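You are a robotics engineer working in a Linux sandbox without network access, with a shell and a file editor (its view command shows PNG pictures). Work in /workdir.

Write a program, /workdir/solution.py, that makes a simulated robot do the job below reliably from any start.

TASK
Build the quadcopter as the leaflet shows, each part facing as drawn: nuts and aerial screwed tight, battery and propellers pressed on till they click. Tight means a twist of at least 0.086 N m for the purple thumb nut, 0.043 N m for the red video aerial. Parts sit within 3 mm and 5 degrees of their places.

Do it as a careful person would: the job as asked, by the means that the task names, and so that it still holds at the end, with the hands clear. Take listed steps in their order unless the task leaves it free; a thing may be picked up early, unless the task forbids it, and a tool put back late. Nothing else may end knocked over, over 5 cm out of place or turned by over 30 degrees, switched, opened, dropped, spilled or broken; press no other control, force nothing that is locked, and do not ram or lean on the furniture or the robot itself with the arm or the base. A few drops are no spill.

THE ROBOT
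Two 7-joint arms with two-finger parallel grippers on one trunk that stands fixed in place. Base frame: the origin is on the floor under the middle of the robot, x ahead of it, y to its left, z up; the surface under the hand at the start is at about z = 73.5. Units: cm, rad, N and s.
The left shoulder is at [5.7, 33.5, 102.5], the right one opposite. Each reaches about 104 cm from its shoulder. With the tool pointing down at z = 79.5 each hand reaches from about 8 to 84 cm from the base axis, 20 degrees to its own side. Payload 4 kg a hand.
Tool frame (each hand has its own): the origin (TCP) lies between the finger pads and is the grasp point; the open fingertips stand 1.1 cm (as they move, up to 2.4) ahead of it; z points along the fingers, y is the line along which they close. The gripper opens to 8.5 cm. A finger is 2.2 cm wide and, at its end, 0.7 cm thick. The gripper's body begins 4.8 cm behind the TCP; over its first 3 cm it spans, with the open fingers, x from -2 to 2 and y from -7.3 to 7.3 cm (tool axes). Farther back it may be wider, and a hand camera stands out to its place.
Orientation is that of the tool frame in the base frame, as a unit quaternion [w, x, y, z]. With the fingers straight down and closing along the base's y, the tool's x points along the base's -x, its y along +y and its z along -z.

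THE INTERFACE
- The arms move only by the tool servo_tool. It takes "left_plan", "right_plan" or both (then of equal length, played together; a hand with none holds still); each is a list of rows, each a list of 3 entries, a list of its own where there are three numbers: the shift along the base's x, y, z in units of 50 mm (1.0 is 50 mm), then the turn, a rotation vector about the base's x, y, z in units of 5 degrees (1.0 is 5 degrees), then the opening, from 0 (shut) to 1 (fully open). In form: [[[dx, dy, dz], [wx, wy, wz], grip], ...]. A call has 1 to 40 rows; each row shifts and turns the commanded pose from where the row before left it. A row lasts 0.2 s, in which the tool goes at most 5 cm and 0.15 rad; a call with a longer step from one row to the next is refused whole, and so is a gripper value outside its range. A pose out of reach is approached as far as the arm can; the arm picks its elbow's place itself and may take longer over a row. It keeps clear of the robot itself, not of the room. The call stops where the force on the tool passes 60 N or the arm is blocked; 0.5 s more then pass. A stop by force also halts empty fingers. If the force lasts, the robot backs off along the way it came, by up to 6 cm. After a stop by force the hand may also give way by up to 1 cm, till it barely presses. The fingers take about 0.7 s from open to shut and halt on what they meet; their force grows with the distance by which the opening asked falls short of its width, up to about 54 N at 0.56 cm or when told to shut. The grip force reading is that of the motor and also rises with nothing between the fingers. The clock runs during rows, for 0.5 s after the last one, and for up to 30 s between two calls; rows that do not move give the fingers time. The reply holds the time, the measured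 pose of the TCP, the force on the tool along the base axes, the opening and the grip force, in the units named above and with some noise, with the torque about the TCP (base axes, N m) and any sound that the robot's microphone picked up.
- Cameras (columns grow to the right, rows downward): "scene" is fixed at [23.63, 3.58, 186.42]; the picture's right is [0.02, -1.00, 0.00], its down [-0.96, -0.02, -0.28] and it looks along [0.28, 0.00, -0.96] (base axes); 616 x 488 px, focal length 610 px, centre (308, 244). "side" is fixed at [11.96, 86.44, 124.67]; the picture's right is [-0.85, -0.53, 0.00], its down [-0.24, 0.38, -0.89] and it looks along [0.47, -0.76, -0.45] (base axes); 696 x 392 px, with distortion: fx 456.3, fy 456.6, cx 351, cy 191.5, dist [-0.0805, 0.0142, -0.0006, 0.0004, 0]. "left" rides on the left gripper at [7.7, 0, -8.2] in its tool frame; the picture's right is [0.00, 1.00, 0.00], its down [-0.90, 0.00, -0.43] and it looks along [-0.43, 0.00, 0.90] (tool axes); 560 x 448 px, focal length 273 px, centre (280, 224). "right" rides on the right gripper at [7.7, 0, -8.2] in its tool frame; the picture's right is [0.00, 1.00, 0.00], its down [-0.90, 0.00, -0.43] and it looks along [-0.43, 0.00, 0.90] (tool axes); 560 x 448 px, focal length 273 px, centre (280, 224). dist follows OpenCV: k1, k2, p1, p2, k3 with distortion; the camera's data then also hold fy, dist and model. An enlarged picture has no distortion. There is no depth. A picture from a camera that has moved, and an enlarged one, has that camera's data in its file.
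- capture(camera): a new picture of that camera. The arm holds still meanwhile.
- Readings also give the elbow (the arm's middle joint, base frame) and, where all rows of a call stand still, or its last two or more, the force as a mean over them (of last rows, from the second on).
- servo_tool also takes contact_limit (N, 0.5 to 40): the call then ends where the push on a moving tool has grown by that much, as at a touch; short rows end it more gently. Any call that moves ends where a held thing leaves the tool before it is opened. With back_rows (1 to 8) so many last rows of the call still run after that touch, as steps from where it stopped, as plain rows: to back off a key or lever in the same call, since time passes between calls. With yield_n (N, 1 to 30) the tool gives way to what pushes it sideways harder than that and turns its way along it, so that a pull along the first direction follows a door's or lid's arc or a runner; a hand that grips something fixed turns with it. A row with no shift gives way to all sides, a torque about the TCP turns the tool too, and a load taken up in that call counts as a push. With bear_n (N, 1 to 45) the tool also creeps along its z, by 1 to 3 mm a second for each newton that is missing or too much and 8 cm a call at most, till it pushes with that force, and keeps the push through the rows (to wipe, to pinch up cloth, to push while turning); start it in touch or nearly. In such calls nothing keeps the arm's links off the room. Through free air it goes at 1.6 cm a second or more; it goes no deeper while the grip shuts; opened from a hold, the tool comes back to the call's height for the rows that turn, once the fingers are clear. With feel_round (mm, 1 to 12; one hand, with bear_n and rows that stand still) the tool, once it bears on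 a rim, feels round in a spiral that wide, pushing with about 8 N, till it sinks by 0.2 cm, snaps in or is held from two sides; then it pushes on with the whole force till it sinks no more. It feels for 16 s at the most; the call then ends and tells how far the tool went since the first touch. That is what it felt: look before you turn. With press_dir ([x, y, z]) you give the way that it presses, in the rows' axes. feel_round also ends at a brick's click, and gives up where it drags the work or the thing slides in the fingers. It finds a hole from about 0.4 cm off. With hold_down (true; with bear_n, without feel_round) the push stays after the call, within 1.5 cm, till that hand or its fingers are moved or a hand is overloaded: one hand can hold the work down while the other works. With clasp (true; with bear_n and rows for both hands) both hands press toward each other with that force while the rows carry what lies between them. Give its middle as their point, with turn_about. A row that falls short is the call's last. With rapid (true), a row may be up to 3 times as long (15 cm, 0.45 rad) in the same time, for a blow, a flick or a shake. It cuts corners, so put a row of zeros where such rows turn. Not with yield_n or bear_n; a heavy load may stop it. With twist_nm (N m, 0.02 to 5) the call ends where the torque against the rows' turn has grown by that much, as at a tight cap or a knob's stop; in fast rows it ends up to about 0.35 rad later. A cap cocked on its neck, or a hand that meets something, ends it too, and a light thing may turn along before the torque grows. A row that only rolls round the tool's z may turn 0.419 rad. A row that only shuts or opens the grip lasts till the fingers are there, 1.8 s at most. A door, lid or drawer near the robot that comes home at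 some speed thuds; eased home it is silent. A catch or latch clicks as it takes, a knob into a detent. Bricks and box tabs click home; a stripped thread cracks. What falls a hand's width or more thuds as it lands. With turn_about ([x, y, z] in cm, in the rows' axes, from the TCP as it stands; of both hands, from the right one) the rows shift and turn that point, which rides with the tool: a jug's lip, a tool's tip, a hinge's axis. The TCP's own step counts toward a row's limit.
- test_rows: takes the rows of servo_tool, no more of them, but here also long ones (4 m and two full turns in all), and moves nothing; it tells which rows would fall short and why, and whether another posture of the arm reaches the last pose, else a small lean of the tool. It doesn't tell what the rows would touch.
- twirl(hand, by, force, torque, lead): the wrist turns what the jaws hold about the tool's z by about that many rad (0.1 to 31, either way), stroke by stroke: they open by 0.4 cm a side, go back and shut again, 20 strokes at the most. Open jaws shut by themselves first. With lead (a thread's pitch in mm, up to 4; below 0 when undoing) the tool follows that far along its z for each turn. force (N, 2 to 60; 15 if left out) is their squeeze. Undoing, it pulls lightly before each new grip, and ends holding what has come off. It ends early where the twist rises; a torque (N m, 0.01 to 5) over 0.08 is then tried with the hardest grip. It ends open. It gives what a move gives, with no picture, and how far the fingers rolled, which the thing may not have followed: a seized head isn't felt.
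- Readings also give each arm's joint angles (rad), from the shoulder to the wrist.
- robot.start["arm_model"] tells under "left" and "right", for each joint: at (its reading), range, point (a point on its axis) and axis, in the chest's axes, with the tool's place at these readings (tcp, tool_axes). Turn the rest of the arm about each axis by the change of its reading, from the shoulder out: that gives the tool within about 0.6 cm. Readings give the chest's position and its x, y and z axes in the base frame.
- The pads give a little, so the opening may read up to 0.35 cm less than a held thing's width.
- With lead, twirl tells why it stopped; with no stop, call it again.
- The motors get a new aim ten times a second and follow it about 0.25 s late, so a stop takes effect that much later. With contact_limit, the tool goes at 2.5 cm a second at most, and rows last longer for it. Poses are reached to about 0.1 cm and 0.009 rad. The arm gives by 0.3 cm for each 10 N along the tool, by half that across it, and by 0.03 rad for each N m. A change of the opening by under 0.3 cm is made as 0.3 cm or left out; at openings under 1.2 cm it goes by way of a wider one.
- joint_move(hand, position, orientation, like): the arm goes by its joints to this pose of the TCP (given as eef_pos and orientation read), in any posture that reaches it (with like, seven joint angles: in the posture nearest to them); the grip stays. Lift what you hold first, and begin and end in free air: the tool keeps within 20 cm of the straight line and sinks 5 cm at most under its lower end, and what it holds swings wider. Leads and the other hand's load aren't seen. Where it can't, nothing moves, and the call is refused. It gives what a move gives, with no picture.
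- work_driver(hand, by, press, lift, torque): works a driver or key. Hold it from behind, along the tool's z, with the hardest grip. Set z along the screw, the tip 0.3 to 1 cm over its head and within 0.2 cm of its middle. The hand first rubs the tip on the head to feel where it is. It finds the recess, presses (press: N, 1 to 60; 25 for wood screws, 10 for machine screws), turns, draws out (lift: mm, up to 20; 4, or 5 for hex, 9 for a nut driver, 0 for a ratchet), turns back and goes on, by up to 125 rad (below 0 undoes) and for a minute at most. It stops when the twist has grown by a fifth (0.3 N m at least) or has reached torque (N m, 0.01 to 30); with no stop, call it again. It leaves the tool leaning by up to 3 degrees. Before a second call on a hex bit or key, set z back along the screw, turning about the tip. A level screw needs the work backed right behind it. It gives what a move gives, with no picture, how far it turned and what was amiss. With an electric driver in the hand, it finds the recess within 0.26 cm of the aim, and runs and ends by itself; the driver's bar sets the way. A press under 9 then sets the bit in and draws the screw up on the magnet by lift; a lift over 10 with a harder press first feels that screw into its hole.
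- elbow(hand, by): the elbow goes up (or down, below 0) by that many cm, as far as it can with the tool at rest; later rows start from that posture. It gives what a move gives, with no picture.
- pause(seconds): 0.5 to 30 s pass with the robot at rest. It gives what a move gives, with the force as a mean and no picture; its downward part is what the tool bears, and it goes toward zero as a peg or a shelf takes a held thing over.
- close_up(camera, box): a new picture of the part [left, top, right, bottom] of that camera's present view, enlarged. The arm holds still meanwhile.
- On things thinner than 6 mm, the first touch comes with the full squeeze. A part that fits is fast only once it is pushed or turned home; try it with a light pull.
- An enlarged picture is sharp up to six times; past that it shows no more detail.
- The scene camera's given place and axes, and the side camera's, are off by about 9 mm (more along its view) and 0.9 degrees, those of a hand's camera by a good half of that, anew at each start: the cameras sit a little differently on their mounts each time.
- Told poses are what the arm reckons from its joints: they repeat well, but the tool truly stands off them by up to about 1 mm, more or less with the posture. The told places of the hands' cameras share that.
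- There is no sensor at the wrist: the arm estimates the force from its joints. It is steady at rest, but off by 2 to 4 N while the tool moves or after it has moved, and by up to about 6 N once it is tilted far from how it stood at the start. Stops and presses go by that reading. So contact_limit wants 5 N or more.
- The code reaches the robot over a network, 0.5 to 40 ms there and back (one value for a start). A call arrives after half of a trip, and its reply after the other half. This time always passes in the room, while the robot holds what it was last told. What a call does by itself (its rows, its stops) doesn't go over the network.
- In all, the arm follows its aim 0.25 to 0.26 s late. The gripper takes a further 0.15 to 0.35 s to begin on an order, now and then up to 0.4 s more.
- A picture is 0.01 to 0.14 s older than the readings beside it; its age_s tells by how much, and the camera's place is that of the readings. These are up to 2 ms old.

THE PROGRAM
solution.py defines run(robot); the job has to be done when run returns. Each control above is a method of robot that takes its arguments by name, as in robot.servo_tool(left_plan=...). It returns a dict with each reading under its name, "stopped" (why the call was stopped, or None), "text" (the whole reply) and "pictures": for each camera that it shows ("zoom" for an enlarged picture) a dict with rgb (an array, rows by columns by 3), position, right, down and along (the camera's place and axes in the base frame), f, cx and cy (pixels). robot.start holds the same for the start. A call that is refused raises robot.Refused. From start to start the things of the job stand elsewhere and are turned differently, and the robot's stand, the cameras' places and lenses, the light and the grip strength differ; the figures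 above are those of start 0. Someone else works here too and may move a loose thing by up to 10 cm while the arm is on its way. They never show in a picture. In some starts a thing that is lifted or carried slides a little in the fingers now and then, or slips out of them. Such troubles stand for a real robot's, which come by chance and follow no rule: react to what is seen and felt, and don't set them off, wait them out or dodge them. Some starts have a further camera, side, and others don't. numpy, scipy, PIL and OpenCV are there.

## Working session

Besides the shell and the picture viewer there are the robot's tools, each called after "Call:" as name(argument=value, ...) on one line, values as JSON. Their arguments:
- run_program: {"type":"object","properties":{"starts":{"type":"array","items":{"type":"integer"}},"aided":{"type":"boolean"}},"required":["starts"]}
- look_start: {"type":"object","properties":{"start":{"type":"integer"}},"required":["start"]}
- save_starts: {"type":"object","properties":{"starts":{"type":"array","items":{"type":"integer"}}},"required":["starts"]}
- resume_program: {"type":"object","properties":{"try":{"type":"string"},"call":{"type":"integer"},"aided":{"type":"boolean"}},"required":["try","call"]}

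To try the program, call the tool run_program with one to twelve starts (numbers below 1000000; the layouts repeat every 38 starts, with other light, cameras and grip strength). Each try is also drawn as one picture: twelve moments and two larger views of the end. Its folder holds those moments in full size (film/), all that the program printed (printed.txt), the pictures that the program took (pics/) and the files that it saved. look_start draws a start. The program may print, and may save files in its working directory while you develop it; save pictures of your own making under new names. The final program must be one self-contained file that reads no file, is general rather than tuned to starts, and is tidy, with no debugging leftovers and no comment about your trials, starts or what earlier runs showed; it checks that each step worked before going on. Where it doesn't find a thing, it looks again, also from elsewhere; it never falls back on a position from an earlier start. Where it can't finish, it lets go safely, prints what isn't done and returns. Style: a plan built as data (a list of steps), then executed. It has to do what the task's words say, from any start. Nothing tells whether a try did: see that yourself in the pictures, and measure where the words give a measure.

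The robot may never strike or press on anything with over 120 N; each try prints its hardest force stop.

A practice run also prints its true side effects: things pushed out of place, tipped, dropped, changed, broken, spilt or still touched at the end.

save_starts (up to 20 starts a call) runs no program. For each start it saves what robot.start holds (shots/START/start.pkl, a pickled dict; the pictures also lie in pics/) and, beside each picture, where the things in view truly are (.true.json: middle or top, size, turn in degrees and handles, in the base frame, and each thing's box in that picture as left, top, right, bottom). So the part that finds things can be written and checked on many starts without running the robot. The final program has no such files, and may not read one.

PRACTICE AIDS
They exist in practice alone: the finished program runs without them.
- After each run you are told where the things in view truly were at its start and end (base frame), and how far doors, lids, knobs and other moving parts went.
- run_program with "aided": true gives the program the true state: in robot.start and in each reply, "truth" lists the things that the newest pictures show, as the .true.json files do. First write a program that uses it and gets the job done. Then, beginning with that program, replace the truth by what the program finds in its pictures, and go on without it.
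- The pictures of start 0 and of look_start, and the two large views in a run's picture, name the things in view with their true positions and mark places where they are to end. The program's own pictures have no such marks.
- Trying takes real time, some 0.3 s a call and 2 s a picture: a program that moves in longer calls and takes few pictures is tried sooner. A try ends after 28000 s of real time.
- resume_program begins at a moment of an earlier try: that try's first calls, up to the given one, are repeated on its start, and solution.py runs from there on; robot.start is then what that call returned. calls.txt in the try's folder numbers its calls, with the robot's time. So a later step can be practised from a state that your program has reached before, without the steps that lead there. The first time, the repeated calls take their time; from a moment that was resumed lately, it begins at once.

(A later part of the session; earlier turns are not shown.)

Call:
run_program(starts=[168,17,9,191,194,197,200,203,206,209,212,215])

```text
start 168: the program ran to its end; ended at 1922 s after 753 calls; force stops 0; side effects: none; picture: runs/054_start168/film.png
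truly, at the start (base frame, cm): drone bottom plate middle [54.3, -5.0, 76.2], turned -90.0 degrees; blue motor driver board middle [65.1, 8.7, 74.1], turned -74.0 degrees; purple flight controller middle [56.6, 20.6, 74.1], turned 161.0 degrees; small drone camera middle [35.7, -16.9, 74.8], turned -162.0 degrees; drone top plate middle [45.9, 41.9, 74.1], turned 70.0 degrees; red motor arm middle [41.7, -5.4, 76.0], turned 94.0 degrees; red motor arm middle [72.6, -1.6, 76.0], turned -122.0 degrees; white motor arm middle [49.0, 9.1, 76.0], turned -11.0 degrees; white motor arm middle [56.3, 29.9, 76.0], turned -3.0 degrees; purple thumb nut middle [37.8, 22.5, 74.4], turned 157.0 degrees; purple thumb nut middle [39.7, 12.9, 74.4], turned 111.0 degrees; purple thumb nut middle [42.4, 2.4, 74.4], turned 39.0 degrees; purple thumb nut middle [54.9, 3.7, 74.4], turned -82.0 degrees; red video aerial middle [71.9, 25.8, 74.3], turned -174.0 degrees; grey flight battery middle [69.9, -13.4, 75.0], turned 153.0 degrees; yellow propeller middle [40.8, -28.8, 74.6], turned -59.0 degrees
truly, at the end (base frame, cm): drone bottom plate middle [52.5, -5.3, 76.2], turned -105.0 degrees; blue motor driver board middle [53.5, -5.6, 75.0], turned -106.0 degrees; purple flight controller middle [52.7, -5.4, 76.0], turned -106.0 degrees; small drone camera middle [45.9, -3.5, 75.7], turned -105.0 degrees; drone top plate middle [52.5, -5.3, 78.0], turned -105.0 degrees; red motor arm middle [44.9, -9.9, 76.0], turned -149.0 degrees; red motor arm middle [48.1, 2.4, 76.0], turned 122.0 degrees; white motor arm middle [57.2, -13.2, 76.0], turned -59.0 degrees; white motor arm middle [60.5, -0.8, 76.0], turned 32.0 degrees; purple thumb nut middle [56.9, -3.0, 78.6], turned 134.0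 degrees; purple thumb nut middle [55.0, -9.5, 78.6], turned 94.0 degrees; purple thumb nut middle [48.5, -7.7, 78.6], turned 12.0 degrees; purple thumb nut middle [50.3, -1.2, 78.6], turned -101.0 degrees; red video aerial middle [58.9, -7.0, 81.5], turned 147.0 degrees; grey flight battery middle [52.7, -5.3, 79.3], turned -105.0 degrees; yellow propeller middle [59.7, -17.5, 78.8], turned -59.0 degrees
The quadcopter is built.

start 17: the program ran to its end; ended at 1761 s after 705 calls; force stops 0; side effects: none; picture: runs/054_start17/film.png
truly, at the start (base frame, cm): drone bottom plate middle [70.0, -2.8, 76.2], turned 178.0 degrees; blue motor driver board middle [42.4, 0.5, 74.1], turned 62.0 degrees; purple flight controller middle [51.0, 1.2, 74.1], turned -120.0 degrees; small drone camera middle [40.3, 28.2, 74.8], turned 161.0 degrees; drone top plate middle [48.1, 41.6, 74.1], turned 81.0 degrees; red motor arm middle [48.3, 28.5, 76.0], turned 116.0 degrees; red motor arm middle [58.9, 24.9, 76.0], turned 87.0 degrees; white motor arm middle [50.7, 9.3, 76.0], turned 172.0 degrees; white motor arm middle [82.2, 30.3, 76.0], turned 124.0 degrees; purple thumb nut middle [67.1, 17.9, 74.4], turned -20.0 degrees; purple thumb nut middle [69.2, 36.1, 74.4], turned -62.0 degrees; purple thumb nut middle [70.0, 12.0, 74.4], turned 134.0 degrees; purple thumb nut middle [80.2, 7.8, 74.4], turned 42.0 degrees; red video aerial middle [59.6, 41.5, 74.3], turned -164.0 degrees; grey flight battery middle [78.5, -26.8, 75.0], turned 169.0 degrees; yellow propeller middle [45.7, -21.7, 74.6], turned -62.0 degrees
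truly, at the end (base frame, cm): drone bottom plate middle [53.5, -3.8, 76.2], turned 162.0 degrees; blue motor driver board middle [53.1, -4.7, 75.0], turned 162.0 degrees; purple flight controller middle [53.4, -3.9, 76.0], turned 162.0 degrees; small drone camera middle [55.6, 2.7, 75.7], turned 163.0 degrees; drone top plate middle [53.5, -3.8, 78.0], turned 162.0 degrees; red motor arm middle [49.3, 4.1, 76.0], turned 118.0 degrees; red motor arm middle [61.4, 0.2, 76.0], turned 28.0 degrees; white motor arm middle [45.4, -8.1, 76.0], turned -152.0 degrees; white motor arm middle [57.6, -12.0, 76.0], turned -61.0 degrees; purple thumb nut middle [51.2, 0.3, 78.6], turned -72.0 degrees; purple thumb nut middle [57.7, -1.8, 78.6], turned -122.0 degrees; purple thumb nut middle [49.1, -6.1, 78.6], turned 101.0 degrees; purple thumb nut middle [55.6, -8.2, 78.6], turned 44.0 degrees; red video aerial middle [51.4, -10.0, 81.5], turned -62.0 degrees; grey flight battery middle [53.4, -3.9, 79.3], turned 162.0 degrees; yellow propeller middle [64.4, 0.3, 78.8], turned -92.0 degrees
The quadcopter is built.

start 9: the program ran to its end; ended at 1734 s after 660 calls; force stops 0; side effects: none; picture: runs/054_start9/film.png
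truly, at the start (base frame, cm): drone bottom plate middle [46.1, -6.7, 76.2], turned 92.0 degrees; blue motor driver board middle [57.3, 12.3, 74.1], turned -93.0 degrees; purple flight controller middle [52.6, -17.5, 74.1], turned -55.0 degrees; small drone camera middle [69.2, -18.4, 74.8], turned 170.0 degrees; drone top plate middle [39.4, 44.3, 74.1], turned 12.0 degrees; red motor arm middle [80.1, 26.6, 76.0], turned 60.0 degrees; red motor arm middle [65.5, 10.1, 76.0], turned 103.0 degrees; white motor arm middle [60.1, 22.4, 76.0], turned -90.0 degrees; white motor arm middle [40.5, 19.8, 76.0], turned -121.0 degrees; purple thumb nut middle [54.5, 25.0, 74.4], turned 77.0 degrees; purple thumb nut middle [59.7, 45.6, 74.4], turned -110.0 degrees; purple thumb nut middle [61.9, 33.7, 74.4], turned -124.0 degrees; purple thumb nut middle [51.3, 16.0, 74.4], turned 161.0 degrees; red video aerial middle [49.9, 3.4, 74.3], turned -52.0 degrees; grey flight battery middle [62.5, -10.5, 75.0], turned 32.0 degrees; yellow propeller middle [41.3, -32.5, 74.6], turned -57.0 degrees
truly, at the end (base frame, cm): drone bottom plate middle [46.7, -7.0, 76.2], turned 80.0 degrees; blue motor driver board middle [45.8, -6.8, 75.0], turned 80.0 degrees; purple flight controller middle [46.6, -7.0, 76.0], turned 80.0 degrees; small drone camera middle [53.5, -8.2, 75.7], turned 80.0 degrees; drone top plate middle [46.7, -7.0, 78.0], turned 80.0 degrees; red motor arm middle [51.8, -14.4, 76.0], turned -54.0 degrees; red motor arm middle [53.8, -1.7, 76.0], turned 38.0 degrees; white motor arm middle [39.2, -12.3, 76.0], turned -143.0 degrees; white motor arm middle [41.3, 0.3, 76.0], turned 127.0 degrees; purple thumb nut middle [50.5, -4.2, 78.6], turned 50.0 degrees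; purple thumb nut middle [43.8, -3.0, 78.6], turned -146.0 degrees; purple thumb nut middle [42.6, -9.7, 78.6], turned -151.0 degrees; purple thumb nut middle [49.3, -10.9, 78.6], turned 134.0 degrees; red video aerial middle [40.2, -5.9, 81.5], turned 31.0 degrees; grey flight battery middle [46.5, -7.0, 79.3], turned 80.0 degrees; yellow propeller middle [54.6, -18.4, 78.8], turned -55.0 degrees
The quadcopter is built.

start 191: the program ran to its end; ended at 1765 s after 653 calls; force stops 0; side effects: none; picture: runs/054_start191/film.png
truly, at the start (base frame, cm): drone bottom plate middle [56.3, -1.7, 76.2], turned 3.0 degrees; blue motor driver board middle [56.0, 15.3, 74.1], turned -79.0 degrees; purple flight controller middle [76.0, 9.6, 74.1], turned -152.0 degrees; small drone camera middle [46.7, -1.1, 74.8], turned 156.0 degrees; drone top plate middle [50.1, 48.9, 74.1], turned 22.0 degrees; red motor arm middle [40.8, 20.7, 76.0], turned -52.0 degrees; red motor arm middle [51.5, 26.9, 76.0], turned 86.0 degrees; white motor arm middle [70.0, 3.1, 76.0], turned 180.0 degrees; white motor arm middle [61.4, 29.3, 76.0], turned -63.0 degrees; purple thumb nut middle [71.2, 40.4, 74.4], turned -115.0 degrees; purple thumb nut middle [71.2, 15.8, 74.4], turned -130.0 degrees; purple thumb nut middle [39.2, 40.7, 74.4], turned -10.0 degrees; purple thumb nut middle [44.0, 35.8, 74.4], turned 18.0 degrees; red video aerial middle [79.2, -3.8, 74.3], turned -8.0 degrees; grey flight battery middle [76.5, -15.1, 75.0], turned 38.0 degrees; yellow propeller middle [45.9, -19.0, 74.6], turned -66.0 degrees
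truly, at the end (base frame, cm): drone bottom plate middle [54.2, -3.7, 76.2], turned -2.0 degrees; blue motor driver board middle [54.2, -2.8, 75.0], turned -2.0 degrees; purple flight controller middle [54.2, -3.6, 76.0], turned -2.0 degrees; small drone camera middle [54.0, -10.6, 75.7], turned -1.0 degrees; drone top plate middle [54.2, -3.7, 78.0], turned -2.0 degrees; red motor arm middle [60.4, -10.1, 76.0], turned -45.0 degrees; red motor arm middle [47.7, -9.8, 76.0], turned -135.0 degrees; white motor arm middle [47.9, 2.9, 76.0], turned 135.0 degrees; white motor arm middle [60.7, 2.7, 76.0], turned 45.0 degrees; purple thumb nut middle [50.7, -6.8, 78.6], turned -168.0 degrees; purple thumb nut middle [50.9, -0.1, 78.6], turned -159.0 degrees; purple thumb nut middle [57.7, -0.3, 78.6], turned -77.0 degrees; purple thumb nut middle [57.5, -7.1, 78.6], turned 23.0 degrees; red video aerial middle [54.4, 2.8, 81.5], turned -114.0 degrees; grey flight battery middle [54.2, -3.6, 79.3], turned -2.0 degrees; yellow propeller middle [46.7, -12.7, 78.8], turned -15.0 degrees
The quadcopter is built.

start 194: the program ran to its end; ended at 1616 s after 557 calls; force stops 0; side effects: none; picture: runs/054_start194/film.png
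truly, at the start (base frame, cm): drone bottom plate middle [51.0, -0.6, 76.2], turned -94.0 degrees; blue motor driver board middle [37.7, -2.3, 74.1], turned 116.0 degrees; purple flight controller middle [68.4, 6.2, 74.1], turned -75.0 degrees; small drone camera middle [35.3, -11.7, 74.8], turned -87.0 degrees; drone top plate middle [43.6, 42.6, 74.1], turned 3.0 degrees; red motor arm middle [33.9, 12.1, 76.0], turned -71.0 degrees; red motor arm middle [52.8, 28.2, 76.0], turned 86.0 degrees; white motor arm middle [44.0, 17.6, 76.0], turned 118.0 degrees; white motor arm middle [32.0, 40.7, 76.0], turned -103.0 degrees; purple thumb nut middle [57.2, 44.4, 74.4], turned -94.0 degrees; purple thumb nut middle [56.8, 37.5, 74.4], turned -55.0 degrees; purple thumb nut middle [62.2, 38.1, 74.4], turned -31.0 degrees; purple thumb nut middle [60.7, 32.7, 74.4], turned -128.0 degrees; red video aerial middle [59.7, 15.6, 74.3], turned 112.0 degrees; grey flight battery middle [47.7, -13.7, 75.0], turned 49.0 degrees; yellow propeller middle [40.9, -25.5, 74.6], turned 88.0 degrees
truly, at the end (base frame, cm): drone bottom plate middle [52.0, 0.8, 76.2], turned -112.0 degrees; blue motor driver board middle [52.9, 0.4, 75.0], turned -112.0 degrees; purple flight controller middle [52.1, 0.7, 76.0], turned -112.0 degrees; small drone camera middle [45.7, 3.4, 75.7], turned -111.0 degrees; drone top plate middle [52.0, 0.8, 78.0], turned -112.0 degrees; red motor arm middle [43.9, -2.9, 76.0], turned -155.0 degrees; red motor arm middle [48.6, 9.0, 76.0], turned 115.0 degrees; white motor arm middle [55.8, -7.6, 76.0], turned -66.0 degrees; white motor arm middle [60.4, 4.4, 76.0], turned 25.0 degrees; purple thumb nut middle [56.6, 2.6, 78.6], turned -131.0 degrees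; purple thumb nut middle [54.0, -3.7, 78.6], turned -113.0 degrees; purple thumb nut middle [50.3, 5.2, 78.6], turned -66.0 degrees; purple thumb nut middle [47.7, -1.1, 78.6], turned -177.0 degrees; red video aerial middle [58.1, -1.7, 81.5], turned 68.0 degrees; grey flight battery middle [52.2, 0.7, 79.3], turned -112.0 degrees; yellow propeller middle [58.1, -9.5, 78.8], turned 53.0 degrees
The quadcopter is built.

start 197: the program ran to its end; ended at 1607 s after 604 calls; force stops 0; side effects: none; picture: runs/054_start197/film.png
truly, at the start (base frame, cm): drone bottom plate middle [55.1, 4.1, 76.2], turned -87.0 degrees; blue motor driver board middle [45.1, 16.6, 74.1], turned -120.0 degrees; purple flight controller middle [70.1, 6.5, 74.1], turned 44.0 degrees; small drone camera middle [39.5, 25.7, 74.8], turned -97.0 degrees; drone top plate middle [43.0, 51.4, 74.1], turned 176.0 degrees; red motor arm middle [54.7, 51.0, 76.0], turned 67.0 degrees; red motor arm middle [67.2, 17.8, 76.0], turned 96.0 degrees; white motor arm middle [41.6, 35.9, 76.0], turned -127.0 degrees; white motor arm middle [83.0, 24.9, 76.0], turned 140.0 degrees; purple thumb nut middle [57.5, 30.6, 74.4], turned -59.0 degrees; purple thumb nut middle [67.4, 52.5, 74.4], turned 127.0 degrees; purple thumb nut middle [49.0, 30.8, 74.4], turned 59.0 degrees; purple thumb nut middle [69.5, 44.2, 74.4], turned 113.0 degrees; red video aerial middle [57.3, 18.7, 74.3], turned -142.0 degrees; grey flight battery middle [63.5, -24.6, 75.0], turned -62.0 degrees; yellow propeller middle [39.9, -13.9, 74.6], turned 162.0 degrees
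truly, at the end (base frame, cm): drone bottom plate middle [50.8, 2.3, 76.2], turned -95.0 degrees; blue motor driver board middle [51.7, 2.2, 75.0], turned -94.0 degrees; purple flight controller middle [50.9, 2.3, 76.0], turned -95.0 degrees; small drone camera middle [43.9, 2.8, 75.7], turned -94.0 degrees; drone top plate middle [50.8, 2.3, 78.0], turned -95.0 degrees; red motor arm middle [44.9, 9.1, 76.0], turned 133.0 degrees; red motor arm middle [44.1, -3.7, 76.0], turned -138.0 degrees; white motor arm middle [56.9, -4.5, 76.0], turned -47.0 degrees; white motor arm middle [57.7, 8.3, 76.0], turned 43.0 degrees; purple thumb nut middle [47.3, -0.8, 78.6], turned -115.0 degrees; purple thumb nut middle [54.0, -1.4, 78.6], turned 88.0 degrees; purple thumb nut middle [47.8, 5.9, 78.6], turned 19.0 degrees; purple thumb nut middle [54.6, 5.4, 78.6], turned 65.0 degrees; red video aerial middle [57.3, 1.8, 81.5], turned -17.0 degrees; grey flight battery middle [50.9, 2.3, 79.3], turned -94.0 degrees; yellow propeller middle [57.7, -7.4, 78.8], turned -168.0 degrees
The quadcopter is built.

start 200: the program ran to its end; ended at 1917 s after 747 calls; force stops 0; side effects: none; picture: runs/054_start200/film.png
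truly, at the start (base frame, cm): drone bottom plate middle [55.3, 5.1, 76.2], turned 179.0 degrees; blue motor driver board middle [43.1, -0.7, 74.1], turned -16.0 degrees; purple flight controller middle [35.7, 2.3, 74.1], turned 160.0 degrees; small drone camera middle [40.8, -7.5, 74.8], turned -157.0 degrees; drone top plate middle [46.7, 40.9, 74.1], turned -93.0 degrees; red motor arm middle [41.1, 17.0, 76.0], turned -149.0 degrees; red motor arm middle [60.1, 42.1, 76.0], turned -110.0 degrees; white motor arm middle [69.2, 6.6, 76.0], turned -72.0 degrees; white motor arm middle [58.1, 28.9, 76.0], turned -128.0 degrees; purple thumb nut middle [68.2, 47.3, 74.4], turned -126.0 degrees; purple thumb nut middle [60.0, 17.4, 74.4], turned 116.0 degrees; purple thumb nut middle [44.1, 56.6, 74.4], turned 87.0 degrees; purple thumb nut middle [80.9, 34.6, 74.4], turned -107.0 degrees; red video aerial middle [35.5, 38.0, 74.3], turned 3.0 degrees; grey flight battery middle [72.4, -7.7, 75.0], turned -162.0 degrees; yellow propeller middle [42.8, -23.9, 74.6], turned -90.0 degrees
truly, at the end (base frame, cm): drone bottom plate middle [50.0, 4.3, 76.2], turned -157.0 degrees; blue motor driver board middle [50.3, 3.4, 75.0], turned -157.0 degrees; purple flight controller middle [50.1, 4.1, 76.0], turned -157.0 degrees; small drone camera middle [47.3, 10.6, 75.7], turned -156.0 degrees; drone top plate middle [50.0, 4.3, 78.0], turned -157.0 degrees; red motor arm middle [41.7, 7.5, 76.0], turned 158.0 degrees; red motor arm middle [53.4, 12.5, 76.0], turned 68.0 degrees; white motor arm middle [58.5, 0.8, 76.0], turned -20.0 degrees; white motor arm middle [46.8, -4.3, 76.0], turned -110.0 degrees; purple thumb nut middle [48.3, -0.3, 78.6], turned -156.0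 degrees; purple thumb nut middle [51.8, 8.6, 78.6], turned 74.0 degrees; purple thumb nut middle [45.6, 5.9, 78.6], turned 53.0 degrees; purple thumb nut middle [54.5, 2.3, 78.6], turned -125.0 degrees; red video aerial middle [52.6, -1.8, 81.5], turned -61.0 degrees; grey flight battery middle [50.0, 4.1, 79.3], turned -157.0 degrees; yellow propeller middle [55.6, 14.5, 78.8], turned -51.0 degrees
The quadcopter is built.

start 203: the program ran to its end; ended at 1650 s after 618 calls; force stops 0; side effects: none; picture: runs/054_start203/film.png
truly, at the start (base frame, cm): drone bottom plate middle [62.7, 3.5, 76.2], turned -176.0 degrees; blue motor driver board middle [44.9, 17.4, 74.1], turned -172.0 degrees; purple flight controller middle [48.7, 29.4, 74.1], turned -101.0 degrees; small drone camera middle [43.1, 9.6, 74.8], turned -160.0 degrees; drone top plate middle [39.0, 55.6, 74.1], turned 146.0 degrees; red motor arm middle [51.0, 46.0, 76.0], turned 91.0 degrees; red motor arm middle [39.5, 38.7, 76.0], turned 156.0 degrees; white motor arm middle [71.3, 54.0, 76.0], turned 115.0 degrees; white motor arm middle [60.3, 25.8, 76.0], turned -47.0 degrees; purple thumb nut middle [57.2, 38.7, 74.4], turned -82.0 degrees; purple thumb nut middle [54.6, 15.8, 74.4], turned 146.0 degrees; purple thumb nut middle [70.2, 26.1, 74.4], turned 29.0 degrees; purple thumb nut middle [52.0, 37.9, 74.4], turned 80.0 degrees; red video aerial middle [62.7, 18.1, 74.3], turned 2.0 degrees; grey flight battery middle [69.0, -13.1, 75.0], turned 154.0 degrees; yellow propeller middle [39.7, -5.0, 74.6], turned -106.0 degrees
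truly, at the end (base frame, cm): drone bottom plate middle [53.9, -4.8, 76.2], turned 171.0 degrees; blue motor driver board middle [53.7, -5.8, 75.0], turned 171.0 degrees; purple flight controller middle [53.9, -5.0, 76.0], turned 171.0 degrees; small drone camera middle [54.9, 2.0, 75.7], turned 171.0 degrees; drone top plate middle [53.9, -4.8, 78.0], turned 171.0 degrees; red motor arm middle [61.0, 0.4, 76.0], turned 38.0 degrees; red motor arm middle [48.4, 2.2, 76.0], turned 128.0 degrees; white motor arm middle [59.3, -12.2, 76.0], turned -51.0 degrees; white motor arm middle [46.6, -10.4, 76.0], turned -142.0 degrees; purple thumb nut middle [50.0, -7.8, 78.6], turned -138.0 degrees; purple thumb nut middle [57.7, -2.2, 78.6], turned 98.0 degrees; purple thumb nut middle [56.7, -8.9, 78.6], turned -1.0 degrees; purple thumb nut middle [51.0, -1.1, 78.6], turned 51.0 degrees; red video aerial middle [52.8, -11.3, 81.5], turned 142.0 degrees; grey flight battery middle [53.8, -5.0, 79.3], turned 171.0 degrees; yellow propeller middle [64.0, 1.0, 78.8], turned -82.0 degrees
The quadcopter is built.

start 206: the program ran to its end; ended at 1847 s after 708 calls; force stops 0; side effects: none; picture: runs/054_start206/film.png
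truly, at the start (base frame, cm): drone bottom plate middle [54.3, -5.0, 76.2], turned -90.0 degrees; blue motor driver board middle [65.1, 8.7, 74.1], turned -74.0 degrees; purple flight controller middle [56.6, 20.6, 74.1], turned 161.0 degrees; small drone camera middle [35.7, -16.9, 74.8], turned -162.0 degrees; drone top plate middle [45.9, 41.9, 74.1], turned 70.0 degrees; red motor arm middle [41.7, -5.4, 76.0], turned 94.0 degrees; red motor arm middle [72.6, -1.6, 76.0], turned -122.0 degrees; white motor arm middle [49.0, 9.1, 76.0], turned -11.0 degrees; white motor arm middle [56.3, 29.9, 76.0], turned -3.0 degrees; purple thumb nut middle [37.8, 22.5, 74.4], turned 157.0 degrees; purple thumb nut middle [39.7, 12.9, 74.4], turned 111.0 degrees; purple thumb nut middle [42.4, 2.4, 74.4], turned 39.0 degrees; purple thumb nut middle [54.9, 3.7, 74.4], turned -82.0 degrees; red video aerial middle [71.9, 25.8, 74.3], turned -174.0 degrees; grey flight battery middle [69.9, -13.4, 75.0], turned 153.0 degrees; yellow propeller middle [40.8, -28.8, 74.6], turned -59.0 degrees
truly, at the end (base frame, cm): drone bottom plate middle [50.6, -6.8, 76.2], turned -79.0 degrees; blue motor driver board middle [51.6, -6.6, 75.0], turned -79.0 degrees; purple flight controller middle [50.8, -6.8, 76.0], turned -79.0 degrees; small drone camera middle [43.9, -8.2, 75.7], turned -79.0 degrees; drone top plate middle [50.6, -6.8, 78.0], turned -79.0 degrees; red motor arm middle [45.9, -14.3, 76.0], turned -121.0 degrees; red motor arm middle [43.2, -1.9, 76.0], turned 149.0 degrees; white motor arm middle [58.4, -11.7, 76.0], turned -31.0 degrees; white motor arm middle [55.7, 0.8, 76.0], turned 59.0 degrees; purple thumb nut middle [54.8, -9.4, 78.6], turned 122.0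 degrees; purple thumb nut middle [48.1, -10.8, 78.6], turned 78.0 degrees; purple thumb nut middle [46.8, -4.1, 78.6], turned -6.0 degrees; purple thumb nut middle [53.4, -2.8, 78.6], turned -107.0 degrees; red video aerial middle [57.0, -5.5, 81.5], turned -36.0 degrees; grey flight battery middle [50.8, -6.8, 79.3], turned -79.0 degrees; yellow propeller middle [62.6, -14.3, 78.8], turned -32.0 degrees
The quadcopter is built.

start 209: the program ran to its end; ended at 2030 s after 800 calls; force stops 0; side effects: none; picture: runs/054_start209/film.png
truly, at the start (base frame, cm): drone bottom plate middle [69.3, 5.0, 76.2], turned -90.0 degrees; blue motor driver board middle [70.1, -14.7, 74.1], turned 37.0 degrees; purple flight controller middle [55.0, 2.6, 74.1], turned -76.0 degrees; small drone camera middle [69.6, -7.4, 74.8], turned 10.0 degrees; drone top plate middle [71.1, 51.5, 74.1], turned -21.0 degrees; red motor arm middle [61.7, 30.1, 76.0], turned -91.0 degrees; red motor arm middle [84.2, 20.0, 76.0], turned -164.0 degrees; white motor arm middle [55.2, 44.0, 76.0], turned 23.0 degrees; white motor arm middle [68.5, 18.2, 76.0], turned -142.0 degrees; purple thumb nut middle [56.5, 56.0, 74.4], turned 38.0 degrees; purple thumb nut middle [57.2, 26.4, 74.4], turned 63.0 degrees; purple thumb nut middle [76.5, 39.9, 74.4], turned -52.0 degrees; purple thumb nut middle [83.6, 42.5, 74.4], turned 150.0 degrees; red video aerial middle [67.8, 30.8, 74.3], turned -135.0 degrees; grey flight battery middle [53.0, -5.7, 75.0], turned -123.0 degrees; yellow propeller middle [56.6, -17.4, 74.6], turned -65.0 degrees
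truly, at the end (base frame, cm): drone bottom plate middle [61.7, 23.7, 76.2], turned -110.0 degrees; blue motor driver board middle [62.6, 23.3, 75.0], turned -110.0 degrees; purple flight controller middle [61.8, 23.6, 76.0], turned -110.0 degrees; small drone camera middle [55.2, 25.9, 75.7], turned -110.0 degrees; drone top plate middle [61.7, 23.7, 78.0], turned -110.0 degrees; red motor arm middle [53.7, 19.6, 76.0], turned -153.0 degrees; red motor arm middle [57.9, 31.7, 76.0], turned 117.0 degrees; white motor arm middle [65.8, 15.5, 76.0], turned -63.0 degrees; white motor arm middle [69.9, 27.6, 76.0], turned 28.0 degrees; purple thumb nut middle [57.5, 21.5, 78.6], turned 42.0 degrees; purple thumb nut middle [59.8, 27.9, 78.6], turned 28.0 degrees; purple thumb nut middle [63.9, 19.3, 78.6], turned -99.0 degrees; purple thumb nut middle [66.2, 25.7, 78.6], turned 117.0 degrees; red video aerial middle [67.9, 21.5, 81.5], turned 3.0 degrees; grey flight battery middle [61.8, 23.6, 79.3], turned -109.0 degrees; yellow propeller middle [55.4, 33.5, 78.8], turned -122.0 degrees
The quadcopter is built.

start 212: the program ran to its end; ended at 2023 s after 817 calls; force stops 0; side effects: none; picture: runs/054_start212/film.png
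truly, at the start (base frame, cm): drone bottom plate middle [67.9, -15.4, 76.2], turned 10.0 degrees; blue motor driver board middle [51.5, 5.3, 74.1], turned 80.0 degrees; purple flight controller middle [55.7, -26.0, 74.1], turned -7.0 degrees; small drone camera middle [80.4, -1.7, 74.8], turned -83.0 degrees; drone top plate middle [92.6, 20.7, 74.1], turned 115.0 degrees; red motor arm middle [48.3, 12.7, 76.0], turned -23.0 degrees; red motor arm middle [61.6, 16.7, 76.0], turned 85.0 degrees; white motor arm middle [63.7, 3.7, 76.0], turned -1.0 degrees; white motor arm middle [70.6, 14.9, 76.0], turned 89.0 degrees; purple thumb nut middle [55.2, -8.9, 74.4], turned 125.0 degrees; purple thumb nut middle [56.4, 16.1, 74.4], turned 163.0 degrees; purple thumb nut middle [73.0, 4.3, 74.4], turned 68.0 degrees; purple thumb nut middle [55.0, -13.5, 74.4], turned 122.0 degrees; red video aerial middle [82.6, -13.8, 74.3], turned 4.0 degrees; grey flight battery middle [70.3, -36.9, 75.0], turned 118.0 degrees; yellow propeller middle [44.8, -26.1, 74.6], turned -93.0 degrees
truly, at the end (base frame, cm): drone bottom plate middle [60.0, -24.9, 76.2], turned 9.0 degrees; blue motor driver board middle [59.9, -24.0, 75.0], turned 9.0 degrees; purple flight controller middle [60.0, -24.8, 76.0], turned 9.0 degrees; small drone camera middle [61.1, -31.7, 75.7], turned 9.0 degrees; drone top plate middle [60.0, -24.9, 78.0], turned 9.0 degrees; red motor arm middle [67.3, -30.1, 76.0], turned -36.0 degrees; red motor arm middle [54.7, -32.1, 76.0], turned -124.0 degrees; white motor arm middle [65.3, -17.4, 76.0], turned 56.0 degrees; white motor arm middle [52.6, -19.5, 76.0], turned 146.0 degrees; purple thumb nut middle [57.2, -28.6, 78.6], turned 83.0 degrees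; purple thumb nut middle [62.9, -20.9, 78.6], turned 138.0 degrees; purple thumb nut middle [56.1, -21.9, 78.6], turned 15.0 degrees; purple thumb nut middle [63.9, -27.6, 78.6], turned 74.0 degrees; red video aerial middle [59.0, -18.4, 81.5], turned -95.0 degrees; grey flight battery middle [60.0, -24.8, 79.3], turned 9.0 degrees; yellow propeller middle [51.9, -36.3, 78.8], turned -124.0 degrees
The quadcopter is built.

start 215: the program ran to its end; ended at 2215 s after 894 calls; force stops 0; side effects: none; picture: runs/054_start215/film.png
truly, at the start (base frame, cm): drone bottom plate middle [67.8, -7.0, 76.2], turned -90.0 degrees; blue motor driver board middle [51.7, 11.6, 74.1], turned 90.0 degrees; purple flight controller middle [57.3, 4.6, 74.1], turned -174.0 degrees; small drone camera middle [54.6, -10.8, 74.8], turned 42.0 degrees; drone top plate middle [52.8, 37.8, 74.1], turned -172.0 degrees; red motor arm middle [47.5, 20.9, 76.0], turned 95.0 degrees; red motor arm middle [49.1, -3.8, 76.0], turned 171.0 degrees; white motor arm middle [59.3, 21.6, 76.0], turned 64.0 degrees; white motor arm middle [66.8, 13.2, 76.0], turned 81.0 degrees; purple thumb nut middle [67.4, 2.0, 74.4], turned 176.0 degrees; purple thumb nut middle [79.4, 15.2, 74.4], turned -85.0 degrees; purple thumb nut middle [75.4, 27.4, 74.4], turned -137.0 degrees; purple thumb nut middle [71.2, 39.9, 74.4], turned 36.0 degrees; red video aerial middle [75.8, 5.4, 74.3], turned 170.0 degrees; grey flight battery middle [50.1, -33.8, 75.0], turned 137.0 degrees; yellow propeller middle [55.0, -21.6, 74.6], turned -106.0 degrees
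truly, at the end (base frame, cm): drone bottom plate middle [60.3, -21.2, 76.2], turned -72.0 degrees; blue motor driver board middle [61.2, -20.9, 75.0], turned -72.0 degrees; purple flight controller middle [60.4, -21.2, 76.0], turned -72.0 degrees; small drone camera middle [53.7, -23.3, 75.7], turned -72.0 degrees; drone top plate middle [60.3, -21.2, 78.0], turned -72.0 degrees; red motor arm middle [52.4, -17.1, 76.0], turned 154.0 degrees; red motor arm middle [56.4, -29.2, 76.0], turned -115.0 degrees; white motor arm middle [68.5, -25.2, 76.0], turned -25.0 degrees; white motor arm middle [64.4, -13.1, 76.0], turned 65.0 degrees; purple thumb nut middle [58.2, -25.4, 78.6], turned 152.0 degrees; purple thumb nut middle [56.1, -19.0, 78.6], turned -116.0 degrees; purple thumb nut middle [62.6, -16.9, 78.6], turned -177.0 degrees; purple thumb nut middle [64.7, -23.4, 78.6], turned -3.0 degrees; red video aerial middle [66.5, -19.2, 81.5], turned -178.0 degrees; grey flight battery middle [60.4, -21.2, 79.3], turned -72.0 degrees; yellow propeller middle [73.0, -27.4, 78.8], turned -26.0 degrees
The quadcopter is built.
```

```bash
cd /workdir
grep -h MOUNT runs/054_*/log.txt | cut -c1-150; grep TROUBLE runs/054_*/log.txt | cut -c1-170; grep -c FLIP runs/054_*/log.txt; grep -i 'hardest' runs/054_*/printed.txt runs/054_*/log.txt | head; ls runs/054_start168
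```

```text
[30] MOUNT right [7.686, 0.007, -8.114] [-0.02, 0.01, 0.0] corr [-0.52, 0.13, 0.1] [-0.17, 0.13, -0.06]
[49] MOUNT left [7.37, 0.003, -7.382] [0.02, -0.02, -0.01] corr [0.16, 0.12, -2.08] [-0.23, 0.22, -0.42]
[30] MOUNT right [7.483, 0.002, -7.675] [0.01, 0.01, -0.0] corr [0.15, 0.1, -1.56] [0.3, 0.03, 0.05]
[49] MOUNT left [7.694, 0.008, -8.056] [0.02, -0.01, -0.0] corr [0.36, -0.26, 1.2] [0.18, -0.22, 0.6]
[30] MOUNT right [7.691, 0.012, -8.111] [-0.0, -0.02, 0.01] corr [-0.2, 0.17, -0.64] [-0.23, 0.31, 0.06]
[49] MOUNT left [7.683, 0.001, -8.059] [0.03, 0.03, -0.03] corr [-0.04, -0.06, -0.04] [-0.37, -0.35, -0.19]
[30] MOUNT right [7.691, -0.002, -8.125] [0.03, 0.05, -0.01] corr [0.15, -0.36, 0.54] [-0.22, 0.39, -0.45]
[49] MOUNT left [7.697, 0.015, -8.065] [0.02, 0.01, -0.02] corr [0.24, -0.15, 0.43] [-0.25, 0.42, -0.05]
[30] MOUNT right [7.694, 0.006, -8.127] [-0.0, 0.05, -0.05] corr [0.4, 0.49, 0.43] [-0.21, -0.37, -0.36]
[49] MOUNT left [7.692, 0.006, -8.074] [0.03, 0.04, -0.07] corr [-0.18, -0.77, 1.0] [-0.44, -0.38, -0.23]
[30] MOUNT right [7.679, -0.01, -8.118] [0.02, 0.04, -0.06] corr [0.42, -0.21, 0.0] [0.07, 0.3, -0.44]
[49] MOUNT left [7.687, -0.009, -8.087] [-0.01, 0.01, -0.06] corr [0.11, -0.2, -0.21] [0.32, 0.42, 0.09]
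[30] MOUNT right [7.687, -0.0, -8.116] [0.01, -0.01, 0.05] corr [-0.64, -0.21, -0.17] [0.43, -0.24, -1.48]
[49] MOUNT left [7.699, -0.009, -8.069] [-0.02, -0.01, 0.04] corr [-0.01, -0.34, -0.68] [0.02, -0.2, 0.44]
[30] MOUNT right [7.695, 0.004, -8.119] [0.03, -0.01, 0.02] corr [-0.13, 0.02, -0.17] [0.08, -0.2, 0.34]
[49] MOUNT left [7.692, -0.0, -8.059] [-0.01, -0.01, -0.02] corr [0.14, -0.34, -0.53] [0.45, -0.24, -0.01]
[30] MOUNT right [7.699, 0.004, -8.14] [0.0, -0.03, 0.02] corr [0.07, 0.26, 0.44] [-0.07, -0.35, 0.32]
[49] MOUNT left [7.702, 0.007, -8.091] [0.01, -0.01, 0.07] corr [-0.04, -0.52, 0.07] [-0.01, -0.11, -0.15]
[30] MOUNT right [7.698, 0.002, -8.125] [-0.0, -0.0, 0.02] corr [-0.13, -0.13, -0.49] [0.02, 0.05, 0.01]
[61] MOUNT left [7.449, -0.005, -7.569] [0.02, -0.02, 0.02] corr [-0.24, 0.27, -1.82] [0.06, -0.79, -0.07]
[30] MOUNT right [7.691, -0.008, -8.122] [0.01, 0.01, -0.02] corr [0.45, -0.79, 0.95] [0.53, -0.12, -0.05]
[49] MOUNT left [7.701, 0.008, -8.084] [-0.0, 0.02, -0.05] corr [-0.22, -0.3, 0.72] [0.25, 0.13, 0.64]
[30] MOUNT right [7.696, -0.001, -8.127] [0.01, -0.0, 0.08] corr [-0.04, 0.47, -0.04] [0.82, 0.05, -0.17]
[49] MOUNT left [7.946, 0.013, -7.963] [0.04, -0.08, 0.07] corr [0.27, 0.92, 0.3] [-0.25, -0.39, 0.07]
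runs/054_start168/log.txt:[136] TROUBLE the flight controller has slid in the fingers
runs/054_start168/log.txt:[195] TROUBLE the camera is not where it was
runs/054_start168/log.txt:[335] TROUBLE the top plate slipped out of the fingers
runs/054_start17/log.txt:[197] TROUBLE the white arm is not where it was
runs/054_start191/log.txt:[72] TROUBLE the camera is not where it was
runs/054_start200/log.txt:[408] TROUBLE the thumb nut slipped out of the fingers
runs/054_start200/log.txt:[663] TROUBLE the yellow propeller slipped out of the fingers
runs/054_start203/log.txt:[203] TROUBLE the white arm slipped out of the fingers
runs/054_start206/log.txt:[203] TROUBLE the white arm slipped out of the fingers
runs/054_start206/log.txt:[566] TROUBLE the battery has slid in the fingers
runs/054_start209/log.txt:[184] TROUBLE the camera is not where it was
runs/054_start209/log.txt:[512] TROUBLE the thumb nut is not where it was
runs/054_start212/log.txt:[210] TROUBLE the red arm slipped out of the fingers
runs/054_start212/log.txt:[305] TROUBLE there is no way to take the top plate
runs/054_start212/log.txt:[360] TROUBLE the top plate has slid in the fingers
runs/054_start215/log.txt:[69] TROUBLE the yellow propeller is not where it was
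runs/054_start215/log.txt:[195] TROUBLE the red arm has slid in the fingers
runs/054_start215/log.txt:[309] TROUBLE the white arm slipped out of the fingers
runs/054_start215/log.txt:[793] TROUBLE the yellow propeller slipped out of the fingers
runs/054_start9/log.txt:[94] TROUBLE the flight controller has slid in the fingers
runs/054_start9/log.txt:[225] TROUBLE the white arm slipped out of the fingers
runs/054_start168/log.txt:0
runs/054_start17/log.txt:0
runs/054_start191/log.txt:0
runs/054_start194/log.txt:0
runs/054_start197/log.txt:0
runs/054_start200/log.txt:0
runs/054_start203/log.txt:0
runs/054_start206/log.txt:0
runs/054_start209/log.txt:0
runs/054_start212/log.txt:0
runs/054_start215/log.txt:0
runs/054_start9/log.txt:0
calls.txt
film
film.png
fits.pkl
log.txt
pics
printed.txt
solution.py
state_109.pkl
state_127.pkl
state_175.pkl
state_193.pkl
state_236.pkl
state_256.pkl
state_272.pkl
state_293.pkl
state_309.pkl
state_326.pkl
state_377.pkl
state_393.pkl
state_436.pkl
state_481.pkl
state_525.pkl
state_55.pkl
state_571.pkl
state_651.pkl
state_670.pkl
state_691.pkl
state_711.pkl
state_730.pkl
state_751.pkl
v
```

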